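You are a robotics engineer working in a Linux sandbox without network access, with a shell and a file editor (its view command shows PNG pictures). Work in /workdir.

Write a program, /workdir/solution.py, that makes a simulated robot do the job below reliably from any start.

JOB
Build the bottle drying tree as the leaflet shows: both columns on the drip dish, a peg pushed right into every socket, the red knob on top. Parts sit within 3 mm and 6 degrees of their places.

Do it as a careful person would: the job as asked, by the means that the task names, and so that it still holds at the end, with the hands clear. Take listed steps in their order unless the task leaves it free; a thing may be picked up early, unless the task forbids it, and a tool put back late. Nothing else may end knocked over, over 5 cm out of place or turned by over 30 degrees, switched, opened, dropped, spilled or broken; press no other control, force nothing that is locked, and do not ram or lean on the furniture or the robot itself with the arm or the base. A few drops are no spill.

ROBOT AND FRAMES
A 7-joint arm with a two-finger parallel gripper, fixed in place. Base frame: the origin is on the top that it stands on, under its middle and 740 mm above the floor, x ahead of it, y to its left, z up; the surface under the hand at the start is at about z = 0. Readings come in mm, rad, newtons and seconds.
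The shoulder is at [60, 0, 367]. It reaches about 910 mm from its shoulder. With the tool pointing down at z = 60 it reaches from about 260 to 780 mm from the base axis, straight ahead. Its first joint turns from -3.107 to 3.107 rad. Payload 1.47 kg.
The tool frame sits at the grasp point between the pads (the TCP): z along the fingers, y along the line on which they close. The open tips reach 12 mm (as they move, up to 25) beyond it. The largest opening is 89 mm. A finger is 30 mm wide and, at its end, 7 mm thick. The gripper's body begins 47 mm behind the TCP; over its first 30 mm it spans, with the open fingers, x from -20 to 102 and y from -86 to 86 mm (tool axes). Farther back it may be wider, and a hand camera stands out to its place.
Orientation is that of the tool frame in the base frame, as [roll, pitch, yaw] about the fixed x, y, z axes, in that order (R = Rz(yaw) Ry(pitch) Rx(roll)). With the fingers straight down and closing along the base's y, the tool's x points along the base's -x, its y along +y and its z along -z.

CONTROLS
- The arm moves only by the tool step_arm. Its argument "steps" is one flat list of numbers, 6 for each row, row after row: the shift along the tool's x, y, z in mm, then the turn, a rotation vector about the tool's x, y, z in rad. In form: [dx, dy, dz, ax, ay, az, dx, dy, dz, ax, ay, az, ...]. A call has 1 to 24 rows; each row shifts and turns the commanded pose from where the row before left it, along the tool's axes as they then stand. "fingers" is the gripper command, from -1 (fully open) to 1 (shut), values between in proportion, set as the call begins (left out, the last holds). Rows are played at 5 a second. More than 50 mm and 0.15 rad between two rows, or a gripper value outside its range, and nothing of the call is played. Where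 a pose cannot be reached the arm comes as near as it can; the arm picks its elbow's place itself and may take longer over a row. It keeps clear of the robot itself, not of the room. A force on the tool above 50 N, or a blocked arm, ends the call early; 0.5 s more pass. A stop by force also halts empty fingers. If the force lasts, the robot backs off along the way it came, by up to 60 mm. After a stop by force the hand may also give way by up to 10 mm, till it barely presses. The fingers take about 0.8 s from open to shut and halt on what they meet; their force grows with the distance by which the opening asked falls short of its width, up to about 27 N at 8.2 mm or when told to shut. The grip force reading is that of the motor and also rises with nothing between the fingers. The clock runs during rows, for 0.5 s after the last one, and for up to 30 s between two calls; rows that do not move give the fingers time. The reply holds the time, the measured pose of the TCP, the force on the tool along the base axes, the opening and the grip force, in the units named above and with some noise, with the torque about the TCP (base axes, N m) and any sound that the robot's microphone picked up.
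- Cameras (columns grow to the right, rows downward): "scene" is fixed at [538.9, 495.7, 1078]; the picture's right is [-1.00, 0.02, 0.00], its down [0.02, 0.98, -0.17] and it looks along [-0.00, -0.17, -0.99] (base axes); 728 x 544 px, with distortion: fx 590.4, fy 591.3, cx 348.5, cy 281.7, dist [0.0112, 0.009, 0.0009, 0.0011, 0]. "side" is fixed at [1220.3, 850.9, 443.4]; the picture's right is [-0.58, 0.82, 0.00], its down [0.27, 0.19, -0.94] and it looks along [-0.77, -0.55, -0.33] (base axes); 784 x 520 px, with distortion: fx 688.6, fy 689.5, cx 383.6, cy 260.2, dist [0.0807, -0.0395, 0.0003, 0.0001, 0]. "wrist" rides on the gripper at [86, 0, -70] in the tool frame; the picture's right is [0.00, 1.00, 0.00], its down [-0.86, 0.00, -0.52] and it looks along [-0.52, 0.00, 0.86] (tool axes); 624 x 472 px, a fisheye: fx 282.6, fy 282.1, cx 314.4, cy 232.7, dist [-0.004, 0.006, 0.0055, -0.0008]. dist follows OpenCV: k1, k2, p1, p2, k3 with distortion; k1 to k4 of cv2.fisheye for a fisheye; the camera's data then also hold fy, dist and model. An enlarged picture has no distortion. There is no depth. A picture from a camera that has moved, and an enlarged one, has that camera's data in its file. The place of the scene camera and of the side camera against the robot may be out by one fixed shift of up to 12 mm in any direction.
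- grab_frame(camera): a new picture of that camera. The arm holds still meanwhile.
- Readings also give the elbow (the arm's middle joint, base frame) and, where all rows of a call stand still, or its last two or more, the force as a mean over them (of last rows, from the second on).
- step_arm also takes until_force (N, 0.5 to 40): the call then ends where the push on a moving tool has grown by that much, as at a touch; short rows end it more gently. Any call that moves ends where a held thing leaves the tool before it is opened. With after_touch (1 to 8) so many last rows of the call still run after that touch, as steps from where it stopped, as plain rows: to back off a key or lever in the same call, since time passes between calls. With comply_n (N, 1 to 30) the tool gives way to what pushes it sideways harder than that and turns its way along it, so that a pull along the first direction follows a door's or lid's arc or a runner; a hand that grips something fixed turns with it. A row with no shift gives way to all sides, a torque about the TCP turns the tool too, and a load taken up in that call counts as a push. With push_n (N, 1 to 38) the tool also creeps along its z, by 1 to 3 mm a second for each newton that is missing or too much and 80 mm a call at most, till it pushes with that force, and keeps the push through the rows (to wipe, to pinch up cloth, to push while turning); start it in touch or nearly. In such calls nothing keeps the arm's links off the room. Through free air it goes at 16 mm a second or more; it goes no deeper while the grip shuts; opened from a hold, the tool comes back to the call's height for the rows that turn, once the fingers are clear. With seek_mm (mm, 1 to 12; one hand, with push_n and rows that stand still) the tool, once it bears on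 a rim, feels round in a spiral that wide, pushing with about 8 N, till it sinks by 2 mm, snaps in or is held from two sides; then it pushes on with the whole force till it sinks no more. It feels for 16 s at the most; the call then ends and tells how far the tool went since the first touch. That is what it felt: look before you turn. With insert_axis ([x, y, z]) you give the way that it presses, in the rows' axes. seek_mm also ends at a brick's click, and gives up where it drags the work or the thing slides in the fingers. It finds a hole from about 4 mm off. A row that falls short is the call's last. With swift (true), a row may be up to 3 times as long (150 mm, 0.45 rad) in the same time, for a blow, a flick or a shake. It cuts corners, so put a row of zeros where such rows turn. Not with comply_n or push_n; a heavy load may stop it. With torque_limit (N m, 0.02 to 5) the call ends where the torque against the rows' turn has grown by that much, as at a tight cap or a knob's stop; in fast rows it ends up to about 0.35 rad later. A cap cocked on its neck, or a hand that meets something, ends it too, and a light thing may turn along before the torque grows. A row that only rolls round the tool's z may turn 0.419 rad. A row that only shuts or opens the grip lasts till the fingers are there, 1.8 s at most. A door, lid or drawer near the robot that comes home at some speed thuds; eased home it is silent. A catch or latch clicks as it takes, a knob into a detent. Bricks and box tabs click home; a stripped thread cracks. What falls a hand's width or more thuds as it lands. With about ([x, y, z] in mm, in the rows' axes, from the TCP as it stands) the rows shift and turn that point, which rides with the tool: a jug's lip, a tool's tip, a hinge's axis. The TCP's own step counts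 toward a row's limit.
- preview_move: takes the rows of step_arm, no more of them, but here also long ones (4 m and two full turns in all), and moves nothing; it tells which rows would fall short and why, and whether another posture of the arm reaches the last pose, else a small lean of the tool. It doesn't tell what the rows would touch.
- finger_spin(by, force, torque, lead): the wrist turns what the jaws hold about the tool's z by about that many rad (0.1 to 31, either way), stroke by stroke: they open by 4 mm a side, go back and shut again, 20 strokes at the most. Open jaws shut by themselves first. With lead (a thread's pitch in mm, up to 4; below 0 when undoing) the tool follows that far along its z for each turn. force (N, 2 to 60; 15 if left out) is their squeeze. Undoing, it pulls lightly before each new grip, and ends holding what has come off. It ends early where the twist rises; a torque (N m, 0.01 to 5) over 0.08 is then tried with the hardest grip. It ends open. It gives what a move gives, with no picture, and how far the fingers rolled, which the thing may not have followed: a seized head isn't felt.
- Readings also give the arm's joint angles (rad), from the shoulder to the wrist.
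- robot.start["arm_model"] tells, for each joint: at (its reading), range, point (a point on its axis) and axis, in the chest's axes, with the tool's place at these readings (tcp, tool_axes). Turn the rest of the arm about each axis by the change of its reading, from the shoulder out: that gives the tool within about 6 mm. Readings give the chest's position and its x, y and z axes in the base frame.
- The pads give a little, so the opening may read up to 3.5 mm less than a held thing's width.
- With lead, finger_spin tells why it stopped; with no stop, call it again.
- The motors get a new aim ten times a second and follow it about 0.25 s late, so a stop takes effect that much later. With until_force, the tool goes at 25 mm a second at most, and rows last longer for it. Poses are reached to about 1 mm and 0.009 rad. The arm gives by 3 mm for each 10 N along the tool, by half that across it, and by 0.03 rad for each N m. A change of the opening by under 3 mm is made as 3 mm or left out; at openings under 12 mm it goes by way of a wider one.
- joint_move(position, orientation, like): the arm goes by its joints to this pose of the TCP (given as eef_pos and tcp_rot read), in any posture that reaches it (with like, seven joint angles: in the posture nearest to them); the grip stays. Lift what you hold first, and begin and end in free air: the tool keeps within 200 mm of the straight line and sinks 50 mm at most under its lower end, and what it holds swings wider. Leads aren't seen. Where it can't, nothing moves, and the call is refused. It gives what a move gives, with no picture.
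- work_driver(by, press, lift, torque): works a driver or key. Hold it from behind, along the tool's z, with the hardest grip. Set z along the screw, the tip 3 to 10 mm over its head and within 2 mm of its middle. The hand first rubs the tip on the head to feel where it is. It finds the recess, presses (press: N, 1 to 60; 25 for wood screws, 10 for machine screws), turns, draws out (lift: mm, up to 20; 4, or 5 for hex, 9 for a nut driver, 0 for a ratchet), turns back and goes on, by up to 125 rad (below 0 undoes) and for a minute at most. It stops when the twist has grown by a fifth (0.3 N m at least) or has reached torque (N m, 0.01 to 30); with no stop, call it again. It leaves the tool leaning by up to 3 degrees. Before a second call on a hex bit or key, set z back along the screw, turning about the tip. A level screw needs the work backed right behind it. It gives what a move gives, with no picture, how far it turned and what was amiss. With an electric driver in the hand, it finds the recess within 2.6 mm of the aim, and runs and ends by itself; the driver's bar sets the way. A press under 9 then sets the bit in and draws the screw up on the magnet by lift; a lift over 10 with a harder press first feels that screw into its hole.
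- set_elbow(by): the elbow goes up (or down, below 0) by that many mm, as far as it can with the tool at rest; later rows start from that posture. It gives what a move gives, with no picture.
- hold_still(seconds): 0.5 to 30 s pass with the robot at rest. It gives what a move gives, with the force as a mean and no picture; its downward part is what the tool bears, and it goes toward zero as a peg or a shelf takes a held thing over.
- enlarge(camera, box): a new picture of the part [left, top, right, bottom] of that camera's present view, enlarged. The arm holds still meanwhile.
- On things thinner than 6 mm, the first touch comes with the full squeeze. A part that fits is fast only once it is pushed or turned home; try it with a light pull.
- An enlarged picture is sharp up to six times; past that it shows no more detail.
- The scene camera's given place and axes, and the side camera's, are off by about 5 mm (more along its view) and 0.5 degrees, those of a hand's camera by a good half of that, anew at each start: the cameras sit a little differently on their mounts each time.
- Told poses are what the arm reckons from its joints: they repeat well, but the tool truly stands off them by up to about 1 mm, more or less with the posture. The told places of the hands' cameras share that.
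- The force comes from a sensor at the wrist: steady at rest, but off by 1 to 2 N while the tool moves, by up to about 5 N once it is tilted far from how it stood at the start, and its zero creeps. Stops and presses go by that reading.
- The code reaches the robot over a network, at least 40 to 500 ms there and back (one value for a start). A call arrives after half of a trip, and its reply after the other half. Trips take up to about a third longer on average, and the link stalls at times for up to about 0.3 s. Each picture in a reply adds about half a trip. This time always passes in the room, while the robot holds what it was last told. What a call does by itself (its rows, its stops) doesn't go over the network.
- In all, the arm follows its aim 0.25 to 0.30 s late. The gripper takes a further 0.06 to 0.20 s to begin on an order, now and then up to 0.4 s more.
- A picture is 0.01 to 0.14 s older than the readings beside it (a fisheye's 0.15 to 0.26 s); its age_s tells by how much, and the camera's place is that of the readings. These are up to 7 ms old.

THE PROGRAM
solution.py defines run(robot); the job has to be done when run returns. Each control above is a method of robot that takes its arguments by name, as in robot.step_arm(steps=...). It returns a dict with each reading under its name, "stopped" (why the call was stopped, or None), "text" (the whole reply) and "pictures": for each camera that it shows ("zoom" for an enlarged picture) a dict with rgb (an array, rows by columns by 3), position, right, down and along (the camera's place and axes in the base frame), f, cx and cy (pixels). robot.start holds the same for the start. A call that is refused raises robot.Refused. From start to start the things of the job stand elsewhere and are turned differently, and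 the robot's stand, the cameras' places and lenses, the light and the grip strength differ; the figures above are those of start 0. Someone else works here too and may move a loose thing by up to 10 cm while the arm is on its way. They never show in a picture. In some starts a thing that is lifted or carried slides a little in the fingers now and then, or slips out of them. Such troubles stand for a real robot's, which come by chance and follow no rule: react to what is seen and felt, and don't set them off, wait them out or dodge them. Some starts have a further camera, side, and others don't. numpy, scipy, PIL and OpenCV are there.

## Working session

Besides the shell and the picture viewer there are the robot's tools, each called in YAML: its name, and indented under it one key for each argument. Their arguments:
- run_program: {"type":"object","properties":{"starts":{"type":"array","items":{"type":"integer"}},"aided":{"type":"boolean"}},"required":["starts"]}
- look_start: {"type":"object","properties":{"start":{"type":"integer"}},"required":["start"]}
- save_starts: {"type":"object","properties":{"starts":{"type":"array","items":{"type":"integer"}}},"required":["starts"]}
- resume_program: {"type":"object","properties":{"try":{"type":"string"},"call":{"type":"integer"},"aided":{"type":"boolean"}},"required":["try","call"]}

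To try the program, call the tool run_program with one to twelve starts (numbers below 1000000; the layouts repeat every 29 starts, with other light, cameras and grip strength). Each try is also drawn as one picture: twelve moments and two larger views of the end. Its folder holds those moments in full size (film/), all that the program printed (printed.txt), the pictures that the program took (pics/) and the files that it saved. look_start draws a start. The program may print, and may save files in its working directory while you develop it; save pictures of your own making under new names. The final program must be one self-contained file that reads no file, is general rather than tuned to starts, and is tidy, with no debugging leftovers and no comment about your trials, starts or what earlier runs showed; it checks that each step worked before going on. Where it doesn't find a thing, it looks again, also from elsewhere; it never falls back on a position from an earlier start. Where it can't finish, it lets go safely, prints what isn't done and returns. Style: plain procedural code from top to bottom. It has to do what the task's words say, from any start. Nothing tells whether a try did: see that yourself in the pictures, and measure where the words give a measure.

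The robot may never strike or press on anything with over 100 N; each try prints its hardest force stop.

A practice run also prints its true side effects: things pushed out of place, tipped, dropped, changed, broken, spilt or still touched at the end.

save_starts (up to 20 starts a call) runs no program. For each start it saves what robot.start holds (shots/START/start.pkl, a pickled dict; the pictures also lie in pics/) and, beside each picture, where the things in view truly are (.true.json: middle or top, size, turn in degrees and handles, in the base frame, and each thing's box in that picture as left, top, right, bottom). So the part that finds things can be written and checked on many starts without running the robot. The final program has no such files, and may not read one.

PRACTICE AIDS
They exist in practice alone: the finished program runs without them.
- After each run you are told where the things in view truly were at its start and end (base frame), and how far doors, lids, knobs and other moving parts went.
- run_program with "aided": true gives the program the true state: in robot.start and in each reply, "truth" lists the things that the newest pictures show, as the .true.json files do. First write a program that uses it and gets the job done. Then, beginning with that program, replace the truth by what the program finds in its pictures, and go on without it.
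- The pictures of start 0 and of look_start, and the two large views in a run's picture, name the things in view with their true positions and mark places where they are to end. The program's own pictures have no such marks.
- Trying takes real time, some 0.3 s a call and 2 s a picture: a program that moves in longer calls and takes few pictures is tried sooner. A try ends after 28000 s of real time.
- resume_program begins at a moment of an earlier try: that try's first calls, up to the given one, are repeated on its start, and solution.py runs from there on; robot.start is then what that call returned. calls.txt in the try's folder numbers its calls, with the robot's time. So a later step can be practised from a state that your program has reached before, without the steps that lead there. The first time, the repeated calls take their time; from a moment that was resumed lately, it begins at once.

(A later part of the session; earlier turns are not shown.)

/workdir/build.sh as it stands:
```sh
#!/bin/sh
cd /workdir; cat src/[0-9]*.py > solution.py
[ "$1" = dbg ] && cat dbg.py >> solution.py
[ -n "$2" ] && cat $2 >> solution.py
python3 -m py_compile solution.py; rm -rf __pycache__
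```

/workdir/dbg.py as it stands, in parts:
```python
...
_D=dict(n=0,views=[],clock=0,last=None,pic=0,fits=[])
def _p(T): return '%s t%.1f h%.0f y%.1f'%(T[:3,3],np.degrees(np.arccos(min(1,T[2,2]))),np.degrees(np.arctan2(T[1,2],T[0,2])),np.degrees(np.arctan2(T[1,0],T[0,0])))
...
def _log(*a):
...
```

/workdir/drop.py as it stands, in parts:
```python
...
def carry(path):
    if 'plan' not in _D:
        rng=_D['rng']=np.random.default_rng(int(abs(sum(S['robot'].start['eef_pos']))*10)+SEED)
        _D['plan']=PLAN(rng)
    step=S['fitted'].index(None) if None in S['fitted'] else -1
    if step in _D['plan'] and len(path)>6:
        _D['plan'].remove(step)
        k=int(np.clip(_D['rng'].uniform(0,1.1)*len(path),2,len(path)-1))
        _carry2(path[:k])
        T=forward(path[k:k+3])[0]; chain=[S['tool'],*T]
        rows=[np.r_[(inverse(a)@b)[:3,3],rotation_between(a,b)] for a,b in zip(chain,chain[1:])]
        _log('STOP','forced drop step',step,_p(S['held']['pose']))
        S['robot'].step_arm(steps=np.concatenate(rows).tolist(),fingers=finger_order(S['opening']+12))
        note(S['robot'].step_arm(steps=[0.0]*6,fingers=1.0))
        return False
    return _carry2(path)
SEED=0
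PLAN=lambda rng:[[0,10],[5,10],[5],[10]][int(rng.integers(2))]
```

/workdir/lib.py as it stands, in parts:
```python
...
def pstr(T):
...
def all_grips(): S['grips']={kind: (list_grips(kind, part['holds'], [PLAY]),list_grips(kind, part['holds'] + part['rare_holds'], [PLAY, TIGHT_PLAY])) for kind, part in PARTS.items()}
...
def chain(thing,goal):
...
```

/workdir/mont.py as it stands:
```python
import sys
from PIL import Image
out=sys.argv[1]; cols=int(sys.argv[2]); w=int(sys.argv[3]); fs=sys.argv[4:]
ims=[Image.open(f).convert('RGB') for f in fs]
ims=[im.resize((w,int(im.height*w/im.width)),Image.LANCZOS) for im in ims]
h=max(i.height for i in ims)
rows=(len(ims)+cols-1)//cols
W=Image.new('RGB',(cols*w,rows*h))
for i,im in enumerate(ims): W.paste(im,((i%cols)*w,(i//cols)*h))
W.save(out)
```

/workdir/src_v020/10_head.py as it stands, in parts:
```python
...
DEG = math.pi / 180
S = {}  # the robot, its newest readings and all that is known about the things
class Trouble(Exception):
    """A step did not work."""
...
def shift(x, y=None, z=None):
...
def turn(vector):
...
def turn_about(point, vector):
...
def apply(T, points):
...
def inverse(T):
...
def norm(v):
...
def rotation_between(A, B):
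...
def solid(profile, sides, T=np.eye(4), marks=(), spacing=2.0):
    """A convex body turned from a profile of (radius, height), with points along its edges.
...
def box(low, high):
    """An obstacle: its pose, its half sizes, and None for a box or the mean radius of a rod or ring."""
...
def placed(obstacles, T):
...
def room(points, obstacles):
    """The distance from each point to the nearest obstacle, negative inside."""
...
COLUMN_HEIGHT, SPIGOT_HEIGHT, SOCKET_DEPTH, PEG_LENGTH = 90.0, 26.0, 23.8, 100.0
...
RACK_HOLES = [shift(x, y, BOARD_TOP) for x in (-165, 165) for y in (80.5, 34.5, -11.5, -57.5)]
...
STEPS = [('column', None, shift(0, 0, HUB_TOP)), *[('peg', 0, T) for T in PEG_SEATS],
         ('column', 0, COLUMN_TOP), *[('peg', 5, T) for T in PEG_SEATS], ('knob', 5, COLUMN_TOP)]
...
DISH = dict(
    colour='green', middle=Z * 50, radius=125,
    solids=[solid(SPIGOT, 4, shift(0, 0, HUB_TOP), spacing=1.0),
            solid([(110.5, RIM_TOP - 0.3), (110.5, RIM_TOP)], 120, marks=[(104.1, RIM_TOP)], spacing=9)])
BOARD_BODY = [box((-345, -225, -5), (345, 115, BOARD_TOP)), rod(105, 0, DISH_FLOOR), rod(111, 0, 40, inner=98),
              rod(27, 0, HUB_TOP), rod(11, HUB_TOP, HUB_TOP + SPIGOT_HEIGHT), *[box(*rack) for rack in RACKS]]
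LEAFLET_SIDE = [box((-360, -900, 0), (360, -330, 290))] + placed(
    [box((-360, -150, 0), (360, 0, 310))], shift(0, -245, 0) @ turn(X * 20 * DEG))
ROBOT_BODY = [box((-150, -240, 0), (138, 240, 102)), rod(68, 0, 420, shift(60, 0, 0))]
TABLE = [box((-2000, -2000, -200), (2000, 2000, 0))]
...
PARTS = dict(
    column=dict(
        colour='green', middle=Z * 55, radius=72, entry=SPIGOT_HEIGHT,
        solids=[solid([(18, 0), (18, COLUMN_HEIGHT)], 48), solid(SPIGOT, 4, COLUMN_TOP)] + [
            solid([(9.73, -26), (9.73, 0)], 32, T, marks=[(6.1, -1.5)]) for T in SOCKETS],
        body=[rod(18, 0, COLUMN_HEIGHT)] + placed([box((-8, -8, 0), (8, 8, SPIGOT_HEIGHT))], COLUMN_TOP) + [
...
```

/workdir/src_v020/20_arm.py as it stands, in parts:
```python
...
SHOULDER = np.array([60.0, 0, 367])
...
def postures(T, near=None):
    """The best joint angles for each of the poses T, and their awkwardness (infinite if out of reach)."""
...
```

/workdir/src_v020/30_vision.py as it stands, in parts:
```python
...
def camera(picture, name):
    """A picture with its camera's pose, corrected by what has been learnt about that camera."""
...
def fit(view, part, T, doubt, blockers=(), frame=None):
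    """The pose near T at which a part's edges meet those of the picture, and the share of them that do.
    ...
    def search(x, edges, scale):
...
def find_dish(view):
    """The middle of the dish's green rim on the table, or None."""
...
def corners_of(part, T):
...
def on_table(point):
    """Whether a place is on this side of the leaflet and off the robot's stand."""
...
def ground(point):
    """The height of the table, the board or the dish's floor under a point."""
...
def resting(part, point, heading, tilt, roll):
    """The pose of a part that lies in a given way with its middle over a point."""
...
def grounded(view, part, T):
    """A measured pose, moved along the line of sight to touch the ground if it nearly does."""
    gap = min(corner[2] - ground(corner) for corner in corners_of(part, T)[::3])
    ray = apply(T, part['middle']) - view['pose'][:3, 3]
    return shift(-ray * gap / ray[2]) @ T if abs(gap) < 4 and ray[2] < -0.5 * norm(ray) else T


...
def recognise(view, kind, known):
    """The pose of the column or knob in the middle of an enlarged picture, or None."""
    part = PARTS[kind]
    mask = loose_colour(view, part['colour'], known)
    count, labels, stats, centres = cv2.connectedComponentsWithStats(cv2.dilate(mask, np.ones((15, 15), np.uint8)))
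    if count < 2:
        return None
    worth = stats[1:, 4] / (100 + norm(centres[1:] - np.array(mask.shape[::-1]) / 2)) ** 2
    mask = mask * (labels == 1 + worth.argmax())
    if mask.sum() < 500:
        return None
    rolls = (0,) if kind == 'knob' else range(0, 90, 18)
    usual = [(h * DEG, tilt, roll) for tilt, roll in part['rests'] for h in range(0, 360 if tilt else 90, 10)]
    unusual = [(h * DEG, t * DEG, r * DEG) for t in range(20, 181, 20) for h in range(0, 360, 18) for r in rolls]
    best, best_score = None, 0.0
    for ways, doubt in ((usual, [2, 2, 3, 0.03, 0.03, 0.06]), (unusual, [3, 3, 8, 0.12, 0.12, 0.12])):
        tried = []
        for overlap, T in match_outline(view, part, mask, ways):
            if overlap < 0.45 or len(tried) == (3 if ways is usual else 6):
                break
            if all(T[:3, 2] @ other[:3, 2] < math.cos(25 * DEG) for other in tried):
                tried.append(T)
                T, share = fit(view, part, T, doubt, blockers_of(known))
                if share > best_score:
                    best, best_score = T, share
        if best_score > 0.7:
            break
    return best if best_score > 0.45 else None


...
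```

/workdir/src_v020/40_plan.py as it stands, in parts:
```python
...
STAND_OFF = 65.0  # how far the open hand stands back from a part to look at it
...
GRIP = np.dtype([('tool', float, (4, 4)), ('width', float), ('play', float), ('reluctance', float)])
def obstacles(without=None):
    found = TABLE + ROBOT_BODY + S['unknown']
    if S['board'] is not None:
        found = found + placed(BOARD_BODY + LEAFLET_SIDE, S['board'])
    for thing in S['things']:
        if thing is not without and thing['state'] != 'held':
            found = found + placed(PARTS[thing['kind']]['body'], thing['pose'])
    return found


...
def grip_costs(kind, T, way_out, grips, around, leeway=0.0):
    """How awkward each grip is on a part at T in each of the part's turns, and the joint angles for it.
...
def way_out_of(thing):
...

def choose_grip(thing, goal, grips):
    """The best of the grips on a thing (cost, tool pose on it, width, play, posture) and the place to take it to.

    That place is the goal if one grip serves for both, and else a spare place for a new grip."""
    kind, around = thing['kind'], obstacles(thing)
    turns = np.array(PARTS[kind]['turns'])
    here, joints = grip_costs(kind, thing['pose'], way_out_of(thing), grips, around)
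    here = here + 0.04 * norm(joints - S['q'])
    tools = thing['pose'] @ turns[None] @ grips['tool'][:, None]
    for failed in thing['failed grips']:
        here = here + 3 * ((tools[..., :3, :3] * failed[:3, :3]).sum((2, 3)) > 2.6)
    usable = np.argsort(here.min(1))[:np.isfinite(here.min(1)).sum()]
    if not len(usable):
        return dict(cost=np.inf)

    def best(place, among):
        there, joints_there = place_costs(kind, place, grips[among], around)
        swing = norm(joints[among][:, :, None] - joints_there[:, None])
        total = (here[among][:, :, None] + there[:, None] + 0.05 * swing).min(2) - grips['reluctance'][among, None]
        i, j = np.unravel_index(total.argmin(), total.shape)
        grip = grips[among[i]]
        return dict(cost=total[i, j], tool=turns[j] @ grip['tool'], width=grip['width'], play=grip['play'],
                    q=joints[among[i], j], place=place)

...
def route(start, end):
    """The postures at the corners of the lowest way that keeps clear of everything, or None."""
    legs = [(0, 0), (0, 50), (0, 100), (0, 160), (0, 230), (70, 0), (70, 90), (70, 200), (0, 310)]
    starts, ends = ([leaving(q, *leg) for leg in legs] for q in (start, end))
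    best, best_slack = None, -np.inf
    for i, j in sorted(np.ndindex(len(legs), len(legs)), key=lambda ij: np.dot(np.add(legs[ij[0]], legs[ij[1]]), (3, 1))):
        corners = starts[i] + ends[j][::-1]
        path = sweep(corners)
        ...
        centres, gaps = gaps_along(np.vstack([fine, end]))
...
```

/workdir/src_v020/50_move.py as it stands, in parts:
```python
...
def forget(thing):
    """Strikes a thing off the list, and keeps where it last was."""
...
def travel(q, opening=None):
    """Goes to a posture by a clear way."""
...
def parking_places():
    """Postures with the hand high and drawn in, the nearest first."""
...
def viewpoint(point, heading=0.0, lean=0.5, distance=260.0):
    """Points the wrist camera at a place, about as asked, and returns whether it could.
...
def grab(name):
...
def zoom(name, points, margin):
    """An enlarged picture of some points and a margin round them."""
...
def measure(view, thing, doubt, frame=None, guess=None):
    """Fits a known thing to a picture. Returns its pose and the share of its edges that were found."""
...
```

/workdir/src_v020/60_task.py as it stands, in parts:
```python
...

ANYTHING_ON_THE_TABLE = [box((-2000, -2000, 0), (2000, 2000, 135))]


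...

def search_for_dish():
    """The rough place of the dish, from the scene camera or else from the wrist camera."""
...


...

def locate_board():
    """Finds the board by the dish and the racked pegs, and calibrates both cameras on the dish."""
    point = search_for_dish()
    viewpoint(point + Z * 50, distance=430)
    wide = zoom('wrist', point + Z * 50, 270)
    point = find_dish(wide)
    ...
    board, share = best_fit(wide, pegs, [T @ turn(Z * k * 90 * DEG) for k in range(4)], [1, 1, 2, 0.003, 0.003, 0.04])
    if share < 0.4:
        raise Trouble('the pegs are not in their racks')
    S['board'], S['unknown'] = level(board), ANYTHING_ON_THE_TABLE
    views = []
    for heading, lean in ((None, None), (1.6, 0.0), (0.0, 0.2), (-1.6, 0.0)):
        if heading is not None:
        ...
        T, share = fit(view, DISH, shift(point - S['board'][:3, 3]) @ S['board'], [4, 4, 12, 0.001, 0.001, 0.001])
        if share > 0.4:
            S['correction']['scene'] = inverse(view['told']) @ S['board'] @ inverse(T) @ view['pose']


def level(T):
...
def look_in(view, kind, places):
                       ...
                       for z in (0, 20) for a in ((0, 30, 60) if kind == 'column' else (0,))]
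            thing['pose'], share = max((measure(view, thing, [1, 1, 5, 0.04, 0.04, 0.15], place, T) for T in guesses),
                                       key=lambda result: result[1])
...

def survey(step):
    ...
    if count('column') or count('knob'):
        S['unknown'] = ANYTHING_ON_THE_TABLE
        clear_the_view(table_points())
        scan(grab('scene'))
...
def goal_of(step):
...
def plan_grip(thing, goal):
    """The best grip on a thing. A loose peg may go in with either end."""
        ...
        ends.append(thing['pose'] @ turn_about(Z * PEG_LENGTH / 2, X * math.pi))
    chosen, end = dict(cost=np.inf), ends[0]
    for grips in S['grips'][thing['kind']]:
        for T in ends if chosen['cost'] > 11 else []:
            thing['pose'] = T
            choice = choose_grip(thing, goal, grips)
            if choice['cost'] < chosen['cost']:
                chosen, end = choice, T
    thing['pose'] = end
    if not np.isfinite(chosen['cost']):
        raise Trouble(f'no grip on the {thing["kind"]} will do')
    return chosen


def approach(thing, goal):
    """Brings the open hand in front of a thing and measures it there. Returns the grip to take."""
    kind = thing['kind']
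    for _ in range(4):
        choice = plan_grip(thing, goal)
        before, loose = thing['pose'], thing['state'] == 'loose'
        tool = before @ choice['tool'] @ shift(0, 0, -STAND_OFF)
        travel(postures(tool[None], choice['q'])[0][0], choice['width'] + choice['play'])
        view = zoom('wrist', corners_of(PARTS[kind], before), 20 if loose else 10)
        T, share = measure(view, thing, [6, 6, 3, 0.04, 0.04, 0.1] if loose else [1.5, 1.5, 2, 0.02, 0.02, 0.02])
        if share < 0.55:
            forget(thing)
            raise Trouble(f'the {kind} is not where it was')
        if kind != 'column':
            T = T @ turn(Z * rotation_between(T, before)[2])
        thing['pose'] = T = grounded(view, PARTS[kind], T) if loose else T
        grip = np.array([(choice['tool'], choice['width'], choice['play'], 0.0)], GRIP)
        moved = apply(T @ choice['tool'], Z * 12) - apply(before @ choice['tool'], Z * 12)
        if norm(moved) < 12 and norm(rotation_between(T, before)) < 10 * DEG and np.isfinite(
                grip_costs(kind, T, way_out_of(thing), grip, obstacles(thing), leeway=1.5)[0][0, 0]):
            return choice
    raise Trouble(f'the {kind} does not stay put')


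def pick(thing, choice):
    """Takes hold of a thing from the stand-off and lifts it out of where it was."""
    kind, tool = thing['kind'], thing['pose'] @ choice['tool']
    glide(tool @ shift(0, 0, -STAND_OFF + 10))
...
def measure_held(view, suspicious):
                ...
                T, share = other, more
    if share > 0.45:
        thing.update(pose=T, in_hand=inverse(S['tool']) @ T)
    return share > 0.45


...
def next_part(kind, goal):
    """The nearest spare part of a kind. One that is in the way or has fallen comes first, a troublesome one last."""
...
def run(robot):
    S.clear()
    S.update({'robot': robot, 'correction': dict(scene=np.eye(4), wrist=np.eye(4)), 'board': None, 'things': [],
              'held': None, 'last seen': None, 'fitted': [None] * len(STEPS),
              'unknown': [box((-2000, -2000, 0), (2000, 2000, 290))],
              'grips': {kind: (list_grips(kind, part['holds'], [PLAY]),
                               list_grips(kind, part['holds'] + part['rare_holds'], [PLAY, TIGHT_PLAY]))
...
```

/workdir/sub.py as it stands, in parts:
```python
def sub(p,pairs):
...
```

```bash
cd /workdir; cat > t8.py <<'EOF'
exec(open('lib.py').read())
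import re,collections
kindsel=sys.argv[1]; rng=np.random.default_rng(int(sys.argv[2])); N=int(sys.argv[3])
all_grips(); G=S['grips']
cases=[]
for run in sorted(glob.glob('runs/018_*')+glob.glob('runs/020_*')):
    for m in re.finditer(r'\[(\d+)\|\d+\] ==== step (\d+) (\w+)',open(run+'/log.txt').read()):
        if m[3]==kindsel: cases.append((run,int(m[1]),int(m[2])))
res=collections.Counter(); n=0
while n<N:
    run,call,step=cases[rng.integers(len(cases))]
    st=pickle.load(open(f'{run}/state_{call:03d}.pkl','rb')); S.clear(); S.update(st); S['grips']=G
    if S['held']: continue
    for t in S['things']: t.setdefault('failed grips',[])
    goal=goal_of(step); thing=next_part(kindsel,goal); part=PARTS[kindsel]
    p0=apply(thing['pose'],part['middle'])
    mode=['moved','fallen'][rng.integers(2)] if kindsel!='peg' else 'fallen'
    a=rng.uniform(0,6.283); d=rng.uniform(30,100) if mode=='moved' else abs(rng.normal(50,50))
    p=p0+d*np.array([np.cos(a),np.sin(a),0])
    if mode=='moved':
        up=thing['pose'][2,:3]; T=resting(part,p,rng.uniform(0,6.283),math.acos(min(1,up[2])),math.atan2(up[1],-up[0]))
    else:
        tilt,roll=part['rests'][1+rng.integers(len(part['rests'])-1)]
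        T=resting(part,p,rng.uniform(0,6.283),tilt,roll)
    C=corners_of(part,T)
    if room(C,obstacles(thing)).min()<-1 or room(apply(T,part['balls'][:,:3]),obstacles(thing)).min()<4: continue
    if abs(ground(C[C[:,2].argmin()])-ground(p))>1: continue
    thing['pose']=T; thing['state']='loose'; n+=1
    own=apply(inverse(S['board']),apply(T,part['middle']))
    ok,txt=chain(thing,goal); res[mode,ok and 'NOROUTE' not in txt]+=1
    if not ok or 'NOROUTE' in txt or not on_table(T[:3,3]): print(run[5:],step,mode,pstr(T),'own',own[:2].round(),'reach%.0f'%norm(T[:3,3]-SHOULDER),on_table(T[:3,3]),txt,flush=True)
print(res)
EOF
(timeout 550 python3 t8.py knob 0 120 > /tmp/k.txt 2>&1 &  timeout 550 python3 t8.py column 0 120 > /tmp/c.txt 2>&1; wait); cut -c1-220 /tmp/k.txt; echo; cut -c1-220 /tmp/c.txt
```

```text
018_start20 10 moved [352.47 145.22  12.51] tilt0.6 hd-168.8 yaw105.0 own [-185. -122.] reach482 True c0.6 w36+22 h13 tilt9 NOROUTE 2s
Counter({('fallen', True): 66, ('moved', True): 53, ('moved', False): 1})

020_start38 5 fallen [874.06 428.87  64.65] tilt113.0 hd-165.1 yaw-53.7 own [295. 106.] reach969 True no grip on the column will do 0s
020_start38 5 fallen [881.07 375.91  64.65] tilt113.0 hd172.8 yaw-75.9 own [300.  72.] reach952 True no grip on the column will do 0s
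018_start0 5 moved [939.9  351.04   0.66] tilt0.7 hd5.8 yaw146.3 own [410.  85.] reach1016 True no grip on the column will do 0s
020_start40 5 moved [833.36 437.92   0.9 ] tilt0.5 hd154.7 yaw-7.9 own [367. 116.] reach961 True no grip on the column will do 0s
020_start38 5 moved [898.35 382.8    0.66] tilt0.3 hd111.2 yaw60.2 own [368.  73.] reach992 True no grip on the column will do 0s
018_start18 5 moved [845.61 413.04   0.14] tilt0.1 hd-128.3 yaw70.8 own [292. 188.] reach960 True no grip on the column will do 0s
018_start22 5 fallen [750.2  684.95  52.39] tilt113.0 hd-133.8 yaw-22.4 own [285. 336.] reach1022 True no grip on the column will do 0s
020_start35 5 fallen [873.36 469.36  51.94] tilt113.0 hd116.3 yaw-132.4 own [384. 218.] reach991 True no grip on the column will do 0s
018_start18 5 fallen [906.76 371.34  16.89] tilt67.0 hd136.2 yaw-155.1 own [316. 181.] reach989 True no grip on the column will do 0s
020_start35 5 fallen [838.43 557.04  16.67] tilt67.0 hd-90.0 yaw-21.4 own [371. 210.] reach1019 True no grip on the column will do 0s
018_start22 5 moved [853.3  587.77  52.48] tilt112.7 hd171.1 yaw-78.1 own [373. 283.] reach1036 True no grip on the column will do 0s
Counter({('moved', True): 58, ('fallen', True): 51, ('fallen', False): 6, ('moved', False): 5})
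```

```bash
cd /workdir; cat > t9.py <<'EOF'
import re,glob,numpy as np
for f in sorted(glob.glob('runs/*/log.txt')):
    L=open(f).read().split('\n'); step=None; first=None; seen=False
    for l in L:
        m=re.search(r'==== step (\d+) (\w+)',l)
        if m and m[1]!=step: step=m[1]; first=None; dirty=False
        if 'slipped' in l or 'forced' in l or 'push' in l: dirty=True
        m=re.search(r'\] grip (\w+) loose \[(.*?)\]',l)
        if m and not dirty:
            p=np.array(m[2].split(),float)
            if first is not None and np.linalg.norm(p-first)>12:
                S=np.array([60,0]); print(f[5:-8],step,m[1],first,'->',p,'d%.0f'%np.linalg.norm((p-first)[:2]),'r %.0f -> %.0f'%(np.linalg.norm(first[:2]-S),np.linalg.norm(p[:2]-S)))
            first=p
EOF
python3 t9.py
```

```text
015_start7 5 column [745.7 396.6  13. ] -> [760.1 336.   13.2] d62 r 792 -> 777
017_start18 5 column [836.6 330.8  15.3] -> [809.8 238.3  15.1] d96 r 844 -> 787
017_start24 10 knob [743.3 291.9  11.6] -> [778.9 223.4  11.6] d77 r 743 -> 753
018_start27 0 column [253.3 291.5  13.8] -> [275.5 244.3  14. ] d52 r 350 -> 326
```

```bash
cd /workdir; cat > t10.py <<'EOF'
exec(open('lib.py').read())
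all_grips(); G=S['grips']
for run in sys.argv[1:]:
    st=pickle.load(open(f'runs/{run}/state_end.pkl','rb')); S.clear(); S.update(st); S['grips']=G
    for t in S['things']: t.setdefault('failed grips',[])
    step=S['fitted'].index(None); kind=STEPS[step][0]; goal=goal_of(step); thing=next_part(kind,goal)
    print(run,kind,pstr(thing['pose']),'own',apply(inverse(S['board']),apply(thing['pose'],PARTS[kind]['middle'])))
    ends=[thing['pose']]+([thing['pose']@turn_about(Z*50,X*math.pi)] if kind=='peg' else [])
    def n(around,leeway=0): return [sum(np.isfinite(grip_costs(kind,T,Z*35,G[kind][1],around,leeway)[0]).sum() for T in ends)]
    print(' leeway 0,2,4,6:',[n(obstacles(thing),l)[0] for l in (0,2,4,6)])
    things=S['things']; pegs=sorted([t for t in things if t['kind']=='peg' and t is not thing],key=lambda t:room(corners_of(PARTS[kind],thing['pose']),placed(PARTS['peg']['body'],t['pose'])).min())
    out=[]
    for k in range(1,len(pegs)+1):
        S['things']=[t for t in things if not any(t is p for p in pegs[:k])]
        out.append(n(obstacles(thing))[0])
    print(' without nearest k pegs',out)
    S['things']=things
    for w in (Z*12,Z*3): print(' way',w,[sum(np.isfinite(grip_costs(kind,T,w,G[kind][1],obstacles(thing))[0]).sum() for T in ends)])
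EOF
python3 t10.py 021_start10 021_start3 019_start11 019_start4; python3 mont.py pics/a.png 2 600 runs/021_start2/ov_312.jpg runs/021_start2/ov_272.jpg
```

```text
021_start10 knob [457.54 263.5   40.31] tilt93.4 hd65.5 yaw-131.3 own [-35.8   21.23  38.37]
 leeway 0,2,4,6: [np.int64(0), np.int64(0), np.int64(0), np.int64(0)]
 without nearest k pegs [np.int64(0), np.int64(0), np.int64(0), np.int64(0), np.int64(0), np.int64(0), np.int64(0), np.int64(0)]
 way [ 0.  0. 12.] [np.int64(0)]
 way [0. 0. 3.] [np.int64(0)]
021_start3 column [595.91 375.    45.17] tilt71.8 hd-83.3 yaw0.6 own [141.89   6.06  62.38]
 leeway 0,2,4,6: [np.int64(0), np.int64(2), np.int64(6), np.int64(16)]
 without nearest k pegs [np.int64(27), np.int64(44), np.int64(204), np.int64(209), np.int64(344), np.int64(344), np.int64(361), np.int64(361)]
 way [ 0.  0. 12.] [np.int64(0)]
 way [0. 0. 3.] [np.int64(0)]
019_start11 peg [373.01 323.57  29.32] tilt89.8 hd31.6 yaw30.8 own [-53.46  40.87  29.97]
 leeway 0,2,4,6: [np.int64(0), np.int64(0), np.int64(26), np.int64(50)]
 without nearest k pegs [np.int64(0), np.int64(0), np.int64(0), np.int64(0), np.int64(2), np.int64(4), np.int64(6)]
 way [ 0.  0. 12.] [np.int64(0)]
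 way [0. 0. 3.] [np.int64(0)]
019_start4 peg [616.83 330.82  19.29] tilt92.1 hd83.8 yaw-96.1 own [121.15  73.71  17.25]
 leeway 0,2,4,6: [np.int64(0), np.int64(8), np.int64(22), np.int64(37)]
 without nearest k pegs [np.int64(0), np.int64(0), np.int64(0), np.int64(0), np.int64(0), np.int64(0), np.int64(0)]
 way [ 0.  0. 12.] [np.int64(0)]
 way [0. 0. 3.] [np.int64(0)]
```

View /workdir/pics/a.png

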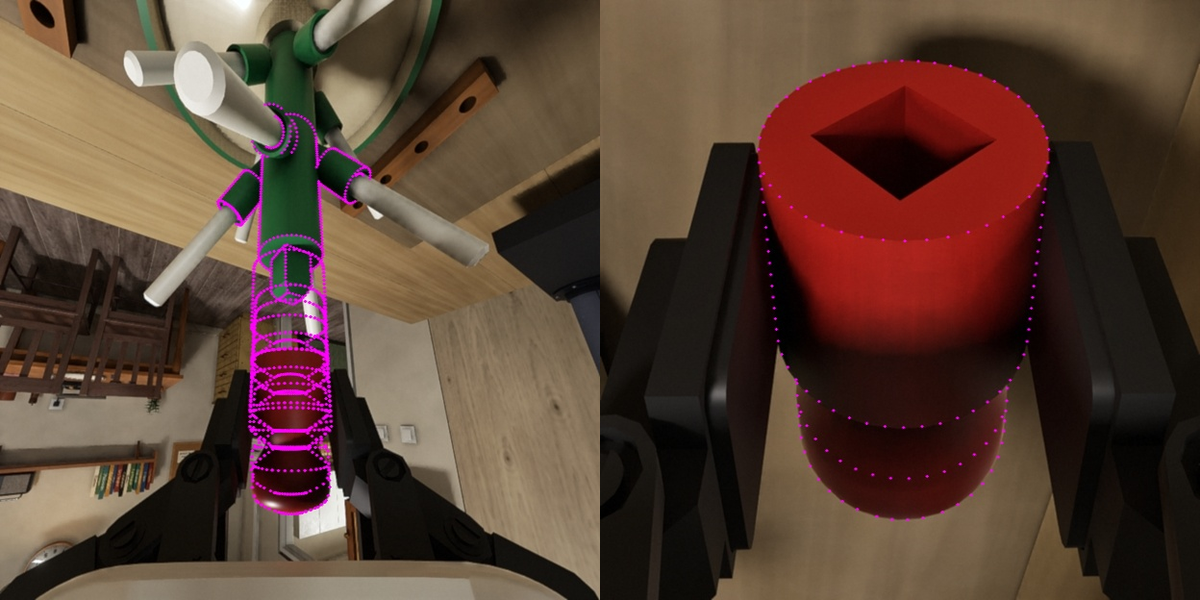

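```bash
cd /workdir; cat sub.py; cat > e1.py <<'EOF'
exec(open('sub.py').read())
sub('src/30_vision.py',[
("""    return shift(-ray * gap / ray[2]) @ T if abs(gap) < 4 and ray[2] < -0.5 * norm(ray) else T
""","""    near = abs(gap) < min(2 + norm(ray) / 100, 9)
    return shift(-ray * gap / ray[2]) @ T if near and ray[2] < -0.5 * norm(ray) else T
"""),
("    return best if best_score > 0.45 else None\n","    return grounded(view, part, best) if best_score > 0.45 else None\n"),
])
sub('src/40_plan.py',[
("""    found = TABLE + ROBOT_BODY + S['unknown']
    if S['board'] is not None:
        found = found + placed(BOARD_BODY + LEAFLET_SIDE, S['board'])
""","""    found = TABLE + ROBOT_BODY + S['leaflet'] + S['unknown']
    if S['board'] is not None:
        found = found + placed(BOARD_BODY, S['board'])
"""),
("def choose_grip(thing, goal, grips):","def choose_grip(thing, goal, grips, leeway):"),
("way_out_of(thing), grips, around)\n    here = here + 0.04","way_out_of(thing), grips, around, leeway)\n    here = here + 0.04"),
("q=joints[among[i], j], place=place)","q=joints[among[i], j], place=place, leeway=leeway)"),
("""    for i, j in sorted(np.ndindex(len(legs), len(legs)), key=lambda ij: np.dot(np.add(legs[ij[0]], legs[ij[1]]), (3, 1))):
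""","""    effort = np.dot(legs, (3, 1))
    for i, j in sorted(np.ndindex(len(legs), len(legs)), key=lambda pair: effort[list(pair)].sum()):
"""),
])
sub('src/60_task.py',[
("ANYTHING_ON_THE_TABLE = [box((-2000, -2000, 0), (2000, 2000, 135))]\n",
 "ANY_LOOSE_PART = [box((-2000, -2000, 0), (2000, 2000, 135))]\nANYTHING_AT_ALL = [box((-2000, -2000, 0), (2000, 2000, 295))]\n"),
(("def search_for_dish():","    views = []\n"),'''def look_at_dish():
    """Finds the dish, with the scene camera or else with the wrist camera. Returns a wide picture and its place."""
    S['unknown'] = ANYTHING_AT_ALL
    point = find_dish(grab('scene'))
    for q in parking_places()[::2]:
        if point is None:
            travel(q)
            point = find_dish(grab('scene'))
            point = find_dish(grab('wrist')) if point is None else point
    for heading in (0, 1.2, -1.2) if point is not None else ():
        if viewpoint(point + Z * 50, heading, distance=430):
            wide = zoom('wrist', point + Z * 50, 270)
            seen = find_dish(wide)
            if seen is not None:
                return wide, fit(wide, DISH, shift(seen), [3, 3, 4, 0.004, 0.004, 0.001])[0]
    raise Trouble('the drip dish is nowhere to be seen')


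def best_fit(view, part, guesses, doubt):
    return max((fit(view, part, T, doubt) for T in guesses), key=lambda result: result[1])


def fit_board(view, pegs, guesses):
    """The board's pose from the pegs that stand on it, at given poses in its frame."""
    shapes = [solid([(6, 24), (6, 98), (4, PEG_LENGTH)], 24, T, spacing=5) for T in pegs]
    board, share = best_fit(view, dict(colour=None, middle=Z * 50, solids=shapes), guesses,
                            [1, 1, 2, 0.003, 0.003, 0.04])
    if share < 0.4:
        raise Trouble('the pegs are not on the board')
    return level(board)


def follow_board():
    """Finds the board again when it may have been moved, and takes along all that rides on it."""
    S['board in doubt'], was = False, S['board']
    riders = [t for t in S['things'] if t is not S['held'] and ground(t['pose'][:3, 3]) > was[2, 3]]
    wide, T = look_at_dish()
    board = fit_board(wide, [inverse(was) @ t['pose'] for t in riders if t['kind'] == 'peg'],
                      [shift(T[:3, 3] - was[:3, 3]) @ was @ turn(Z * a * DEG) for a in range(-36, 37, 6)])
    board[2, 3], S['unknown'] = was[2, 3], []
    if norm(apply(board, X * 165) - apply(was, X * 165)) + norm(board[:3, 3] - was[:3, 3]) > 4:
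        S['board'] = board
        for thing in riders:
            thing['pose'] = board @ inverse(was) @ thing['pose']


def locate_board():
    """Finds the board by the dish and the racked pegs, and calibrates both cameras on the dish."""
    wide, T = look_at_dish()
    close = zoom('wrist', apply(T, Z * 65), 30)
    T = best_fit(close, DISH, [T @ turn(Z * a * DEG) for a in (0, 30, 60)], [1.5, 1.5, 2, 0.003, 0.003, 0.2])[0]
    S['board'] = fit_board(wide, RACK_HOLES, [T @ turn(Z * k * 90 * DEG) for k in range(4)])
    S['leaflet'], S['unknown'] = placed(LEAFLET_SIDE, S['board']), ANY_LOOSE_PART
    views = []
'''),
("S['unknown'] = ANYTHING_ON_THE_TABLE\n","S['unknown'] = ANY_LOOSE_PART\n"),
("[1, 1, 5, 0.04, 0.04, 0.15], place, T)","[1, 1, 5, 0.06, 0.06, 0.15], place, T)"),
(("    chosen, end = dict(cost=np.inf), ends[0]\n","def pick(thing"),'''    chosen, end = dict(cost=np.inf), ends[0]
    usual, every = S['grips'][thing['kind']]
    for grips, leeway, good_enough in ((usual, 0.0, 0), (every, 0.0, 11), (every, 2.0, 99), (every, 4.0, 99)):
        for T in ends if chosen['cost'] > good_enough else []:
            thing['pose'] = T
            choice = choose_grip(thing, goal, grips, leeway)
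            if choice['cost'] < chosen['cost']:
                chosen, end = choice, T
    thing['pose'] = end
    return chosen


def look_closely(thing):
    """Measures a thing that is in front of the wrist camera."""
    part, before, loose = PARTS[thing['kind']], thing['pose'], thing['state'] == 'loose'
    view = zoom('wrist', corners_of(part, before), 20 if loose else 12)
    T, share = measure(view, thing, [6, 6, 3, 0.04, 0.04, 0.1] if loose else [1.5, 1.5, 2, 0.02, 0.02, 0.02])
    if share < 0.55:
        T, share = measure(view, thing, [7, 7, 7, 0.1, 0.1, 0.15] if loose else [1.5, 1.5, 2, 0.08, 0.08, 0.1], before)
    if share < 0.55:
        forget(thing)
        S['board in doubt'] = not loose
        raise Trouble(f'the {thing["kind"]} is not where it was')
    if thing['kind'] != 'column':
        T = T @ turn(Z * rotation_between(T, before)[2])
    thing['pose'] = grounded(view, part, T) if loose else T


def approach(thing, goal):
    """Brings the open hand in front of a thing and measures it there. Returns the grip to take."""
    kind = thing['kind']
    for _ in range(4):
        choice = plan_grip(thing, goal)
        before = thing['pose']
        if not np.isfinite(choice['cost']):
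            if viewpoint(apply(before, PARTS[kind]['middle']), 1.3 * (thing['failures'] % 3 - 1), 0.3, 220):
                look_closely(thing)
            raise Trouble(f'no grip on the {kind} will do')
        tool = before @ choice['tool'] @ shift(0, 0, -STAND_OFF)
        travel(postures(tool[None], choice['q'])[0][0], choice['width'] + choice['play'])
        look_closely(thing)
        T = thing['pose']
        grip = np.array([(choice['tool'], choice['width'], choice['play'], 0.0)], GRIP)
        moved = apply(T @ choice['tool'], Z * 12) - apply(before @ choice['tool'], Z * 12)
        if norm(moved) < 12 and norm(rotation_between(T, before)) < 10 * DEG and np.isfinite(
                grip_costs(kind, T, way_out_of(thing), grip, obstacles(thing), choice['leeway'] + 1.5)[0][0, 0]):
            return choice
    raise Trouble(f'the {kind} does not stay put')


def pick(thing'''),
("""    if share > 0.45:
        thing.update(pose=T, in_hand=inverse(S['tool']) @ T)
    return share > 0.45
""","""    if share > 0.4:
        thing.update(pose=T, in_hand=inverse(S['tool']) @ T)
    return share > 0.4
"""),
("""    if share < 0.4:
        raise Trouble('the tree is not where it was')
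""","""    if share < 0.4:
        S['board in doubt'] = True
        raise Trouble('the tree is not where it was')
"""),
("""        locate_board()
    if not S['held']:
""","""        locate_board()
    if S['board in doubt']:
        follow_board()
    if not S['held']:
"""),
("""'board': None, 'things': [],
              'held': None, 'last seen': None, 'fitted': [None] * len(STEPS),
              'unknown': [box((-2000, -2000, 0), (2000, 2000, 290))],
""","""'board': None,
              'board in doubt': False, 'leaflet': [], 'unknown': ANYTHING_AT_ALL, 'things': [], 'held': None,
              'last seen': None, 'fitted': [None] * len(STEPS),
"""),
])
EOF
python3 e1.py; git diff --stat 2>/dev/null; sed -n 1,95p src/60_task.py; grep -n "def pick" -A3 src/60_task.py
```

```text
def sub(p,pairs):
    s=open(p).read()
    for a,b in pairs:
        if isinstance(a,tuple):
            i=s.index(a[0]); j=s.index(a[1],i) if a[1] else len(s); s=s[:i]+b+s[j:]
        else:
            assert a in s,a
            s=s.replace(a,b)
    open(p,'w').write(s)
# ---------------------------------------------------------------- the board and the loose parts

ANY_LOOSE_PART = [box((-2000, -2000, 0), (2000, 2000, 135))]
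ANYTHING_AT_ALL = [box((-2000, -2000, 0), (2000, 2000, 295))]


def new_thing(kind, T, state):
    """A part that is 'loose', 'racked' (standing in a hole or on a spigot), 'held' or 'fitted'."""
    return {'kind': kind, 'pose': T, 'state': state, 'failures': 0, 'detours': 0, 'failed grips': []}


def table_points():
    """Places all over the part of the table on which the work may lie."""
    return apply(S['board'], [(x, y, 40) for x in range(-400, 401, 50) for y in range(-200, 301, 50)])


def look_at_dish():
    """Finds the dish, with the scene camera or else with the wrist camera. Returns a wide picture and its place."""
    S['unknown'] = ANYTHING_AT_ALL
    point = find_dish(grab('scene'))
    for q in parking_places()[::2]:
        if point is None:
            travel(q)
            point = find_dish(grab('scene'))
            point = find_dish(grab('wrist')) if point is None else point
    for heading in (0, 1.2, -1.2) if point is not None else ():
        if viewpoint(point + Z * 50, heading, distance=430):
            wide = zoom('wrist', point + Z * 50, 270)
            seen = find_dish(wide)
            if seen is not None:
                return wide, fit(wide, DISH, shift(seen), [3, 3, 4, 0.004, 0.004, 0.001])[0]
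    raise Trouble('the drip dish is nowhere to be seen')


def best_fit(view, part, guesses, doubt):
    return max((fit(view, part, T, doubt) for T in guesses), key=lambda result: result[1])


def fit_board(view, pegs, guesses):
    """The board's pose from the pegs that stand on it, at given poses in its frame."""
    shapes = [solid([(6, 24), (6, 98), (4, PEG_LENGTH)], 24, T, spacing=5) for T in pegs]
    board, share = best_fit(view, dict(colour=None, middle=Z * 50, solids=shapes), guesses,
                            [1, 1, 2, 0.003, 0.003, 0.04])
    if share < 0.4:
        raise Trouble('the pegs are not on the board')
    return level(board)


def follow_board():
    """Finds the board again when it may have been moved, and takes along all that rides on it."""
    S['board in doubt'], was = False, S['board']
    riders = [t for t in S['things'] if t is not S['held'] and ground(t['pose'][:3, 3]) > was[2, 3]]
    wide, T = look_at_dish()
    board = fit_board(wide, [inverse(was) @ t['pose'] for t in riders if t['kind'] == 'peg'],
                      [shift(T[:3, 3] - was[:3, 3]) @ was @ turn(Z * a * DEG) for a in range(-36, 37, 6)])
    board[2, 3], S['unknown'] = was[2, 3], []
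    if norm(apply(board, X * 165) - apply(was, X * 165)) + norm(board[:3, 3] - was[:3, 3]) > 4:
        S['board'] = board
        for thing in riders:
            thing['pose'] = board @ inverse(was) @ thing['pose']


def locate_board():
    """Finds the board by the dish and the racked pegs, and calibrates both cameras on the dish."""
    wide, T = look_at_dish()
    close = zoom('wrist', apply(T, Z * 65), 30)
    T = best_fit(close, DISH, [T @ turn(Z * a * DEG) for a in (0, 30, 60)], [1.5, 1.5, 2, 0.003, 0.003, 0.2])[0]
    S['board'] = fit_board(wide, RACK_HOLES, [T @ turn(Z * k * 90 * DEG) for k in range(4)])
    S['leaflet'], S['unknown'] = placed(LEAFLET_SIDE, S['board']), ANY_LOOSE_PART
    views = []
    views = []
    for heading, lean in ((None, None), (1.6, 0.0), (0.0, 0.2), (-1.6, 0.0)):
        if heading is not None:
            viewpoint(apply(S['board'], Z * 60), heading, lean, 240)
            close = zoom('wrist', apply(S['board'], Z * 62), 35)
        T, share = fit(close, DISH, S['board'], [3, 3, 2, 0.005, 0.005, 0.03])
        if share < 0.5:
            raise Trouble('the drip dish is not where it was')
        views.append((close, T))
    views.append((wide, fit(wide, DISH, S['board'], [2, 2, 2, 0.005, 0.005, 0.005])[0]))
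    correction, S['board'], misfit = calibrate(views, S['board'])
    if misfit > 0.8:
        raise Trouble('the pictures of the drip dish do not agree')
    S['correction']['wrist'] = correction
    S['things'] = [new_thing('peg', S['board'] @ hole, 'racked') for hole in RACK_HOLES]
    clear_the_view(table_points())
    view = zoom('scene', apply(S['board'], Z * 40), 170)
    point = find_dish(view)
    if point is not None:
        T, share = fit(view, DISH, shift(point - S['board'][:3, 3]) @ S['board'], [4, 4, 12, 0.001, 0.001, 0.001])
        if share > 0.4:
            S['correction']['scene'] = inverse(view['told']) @ S['board'] @ inverse(T) @ view['pose']


def level(T):
248:def pick(thingdef pick(thing, choice):
249-    """Takes hold of a thing from the stand-off and lifts it out of where it was."""
250-    kind, tool = thing['kind'], thing['pose'] @ choice['tool']
251-    glide(tool @ shift(0, 0, -STAND_OFF + 10))
```

```bash
cd /workdir; cat > e2.py <<'EOF'
exec(open('sub.py').read())
sub('src/60_task.py',[
("    views = []\n    views = []\n","    views = []\n"),
("def pick(thingdef pick(thing","def pick(thing"),
("    board[2, 3], S['unknown'] = was[2, 3], []\n","    board[2, 3] = was[2, 3]\n"),
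("        follow_board()\n    if not S['held']:\n","        follow_board()\n    S['unknown'] = []\n    if not S['held']:\n"),
])
sub('drop.py',[("_D['rng'].uniform(0,1.1)*len(path),2,len(path)-1))","_D['rng'].uniform(0,FAR)*len(path),2,len(path)-1))"),
(("PLAN=lambda",None),"FAR=0.4\nPLAN=lambda rng:[0,5,10,int(rng.choice([1,2,3,4,6,7,8,9]))]\n")])
EOF
python3 e2.py; cat > fake.py <<'EOF'

_do2=do_step
def do_step(step):
    if 'when' not in _D:
        rng=_D['rng2']=np.random.default_rng(int(abs(sum(S['robot'].start['eef_pos']))*10)+SEED)
        _D['when']=int(rng.integers(11))
    if step==_D['when']:
        _D['when']=-1; rng=_D['rng2']; a=rng.uniform(0,6.3); d=rng.uniform(20,90); was=S['board']
        M=shift(d*np.cos(a),d*np.sin(a),0)@turn_about(was[:3,3],Z*rng.uniform(-.2,.2))
        for t in S['things']:
            if ground(t['pose'][:3,3])>was[2,3]: t['pose']=M@t['pose']
        S['board']=M@was; _log('STOP','belief shifted at step',step,_p(was),'->',_p(S['board']))
    _do2(step)
SEED=0
EOF
./build.sh dbg drop.py
```

```text
(no output)
```

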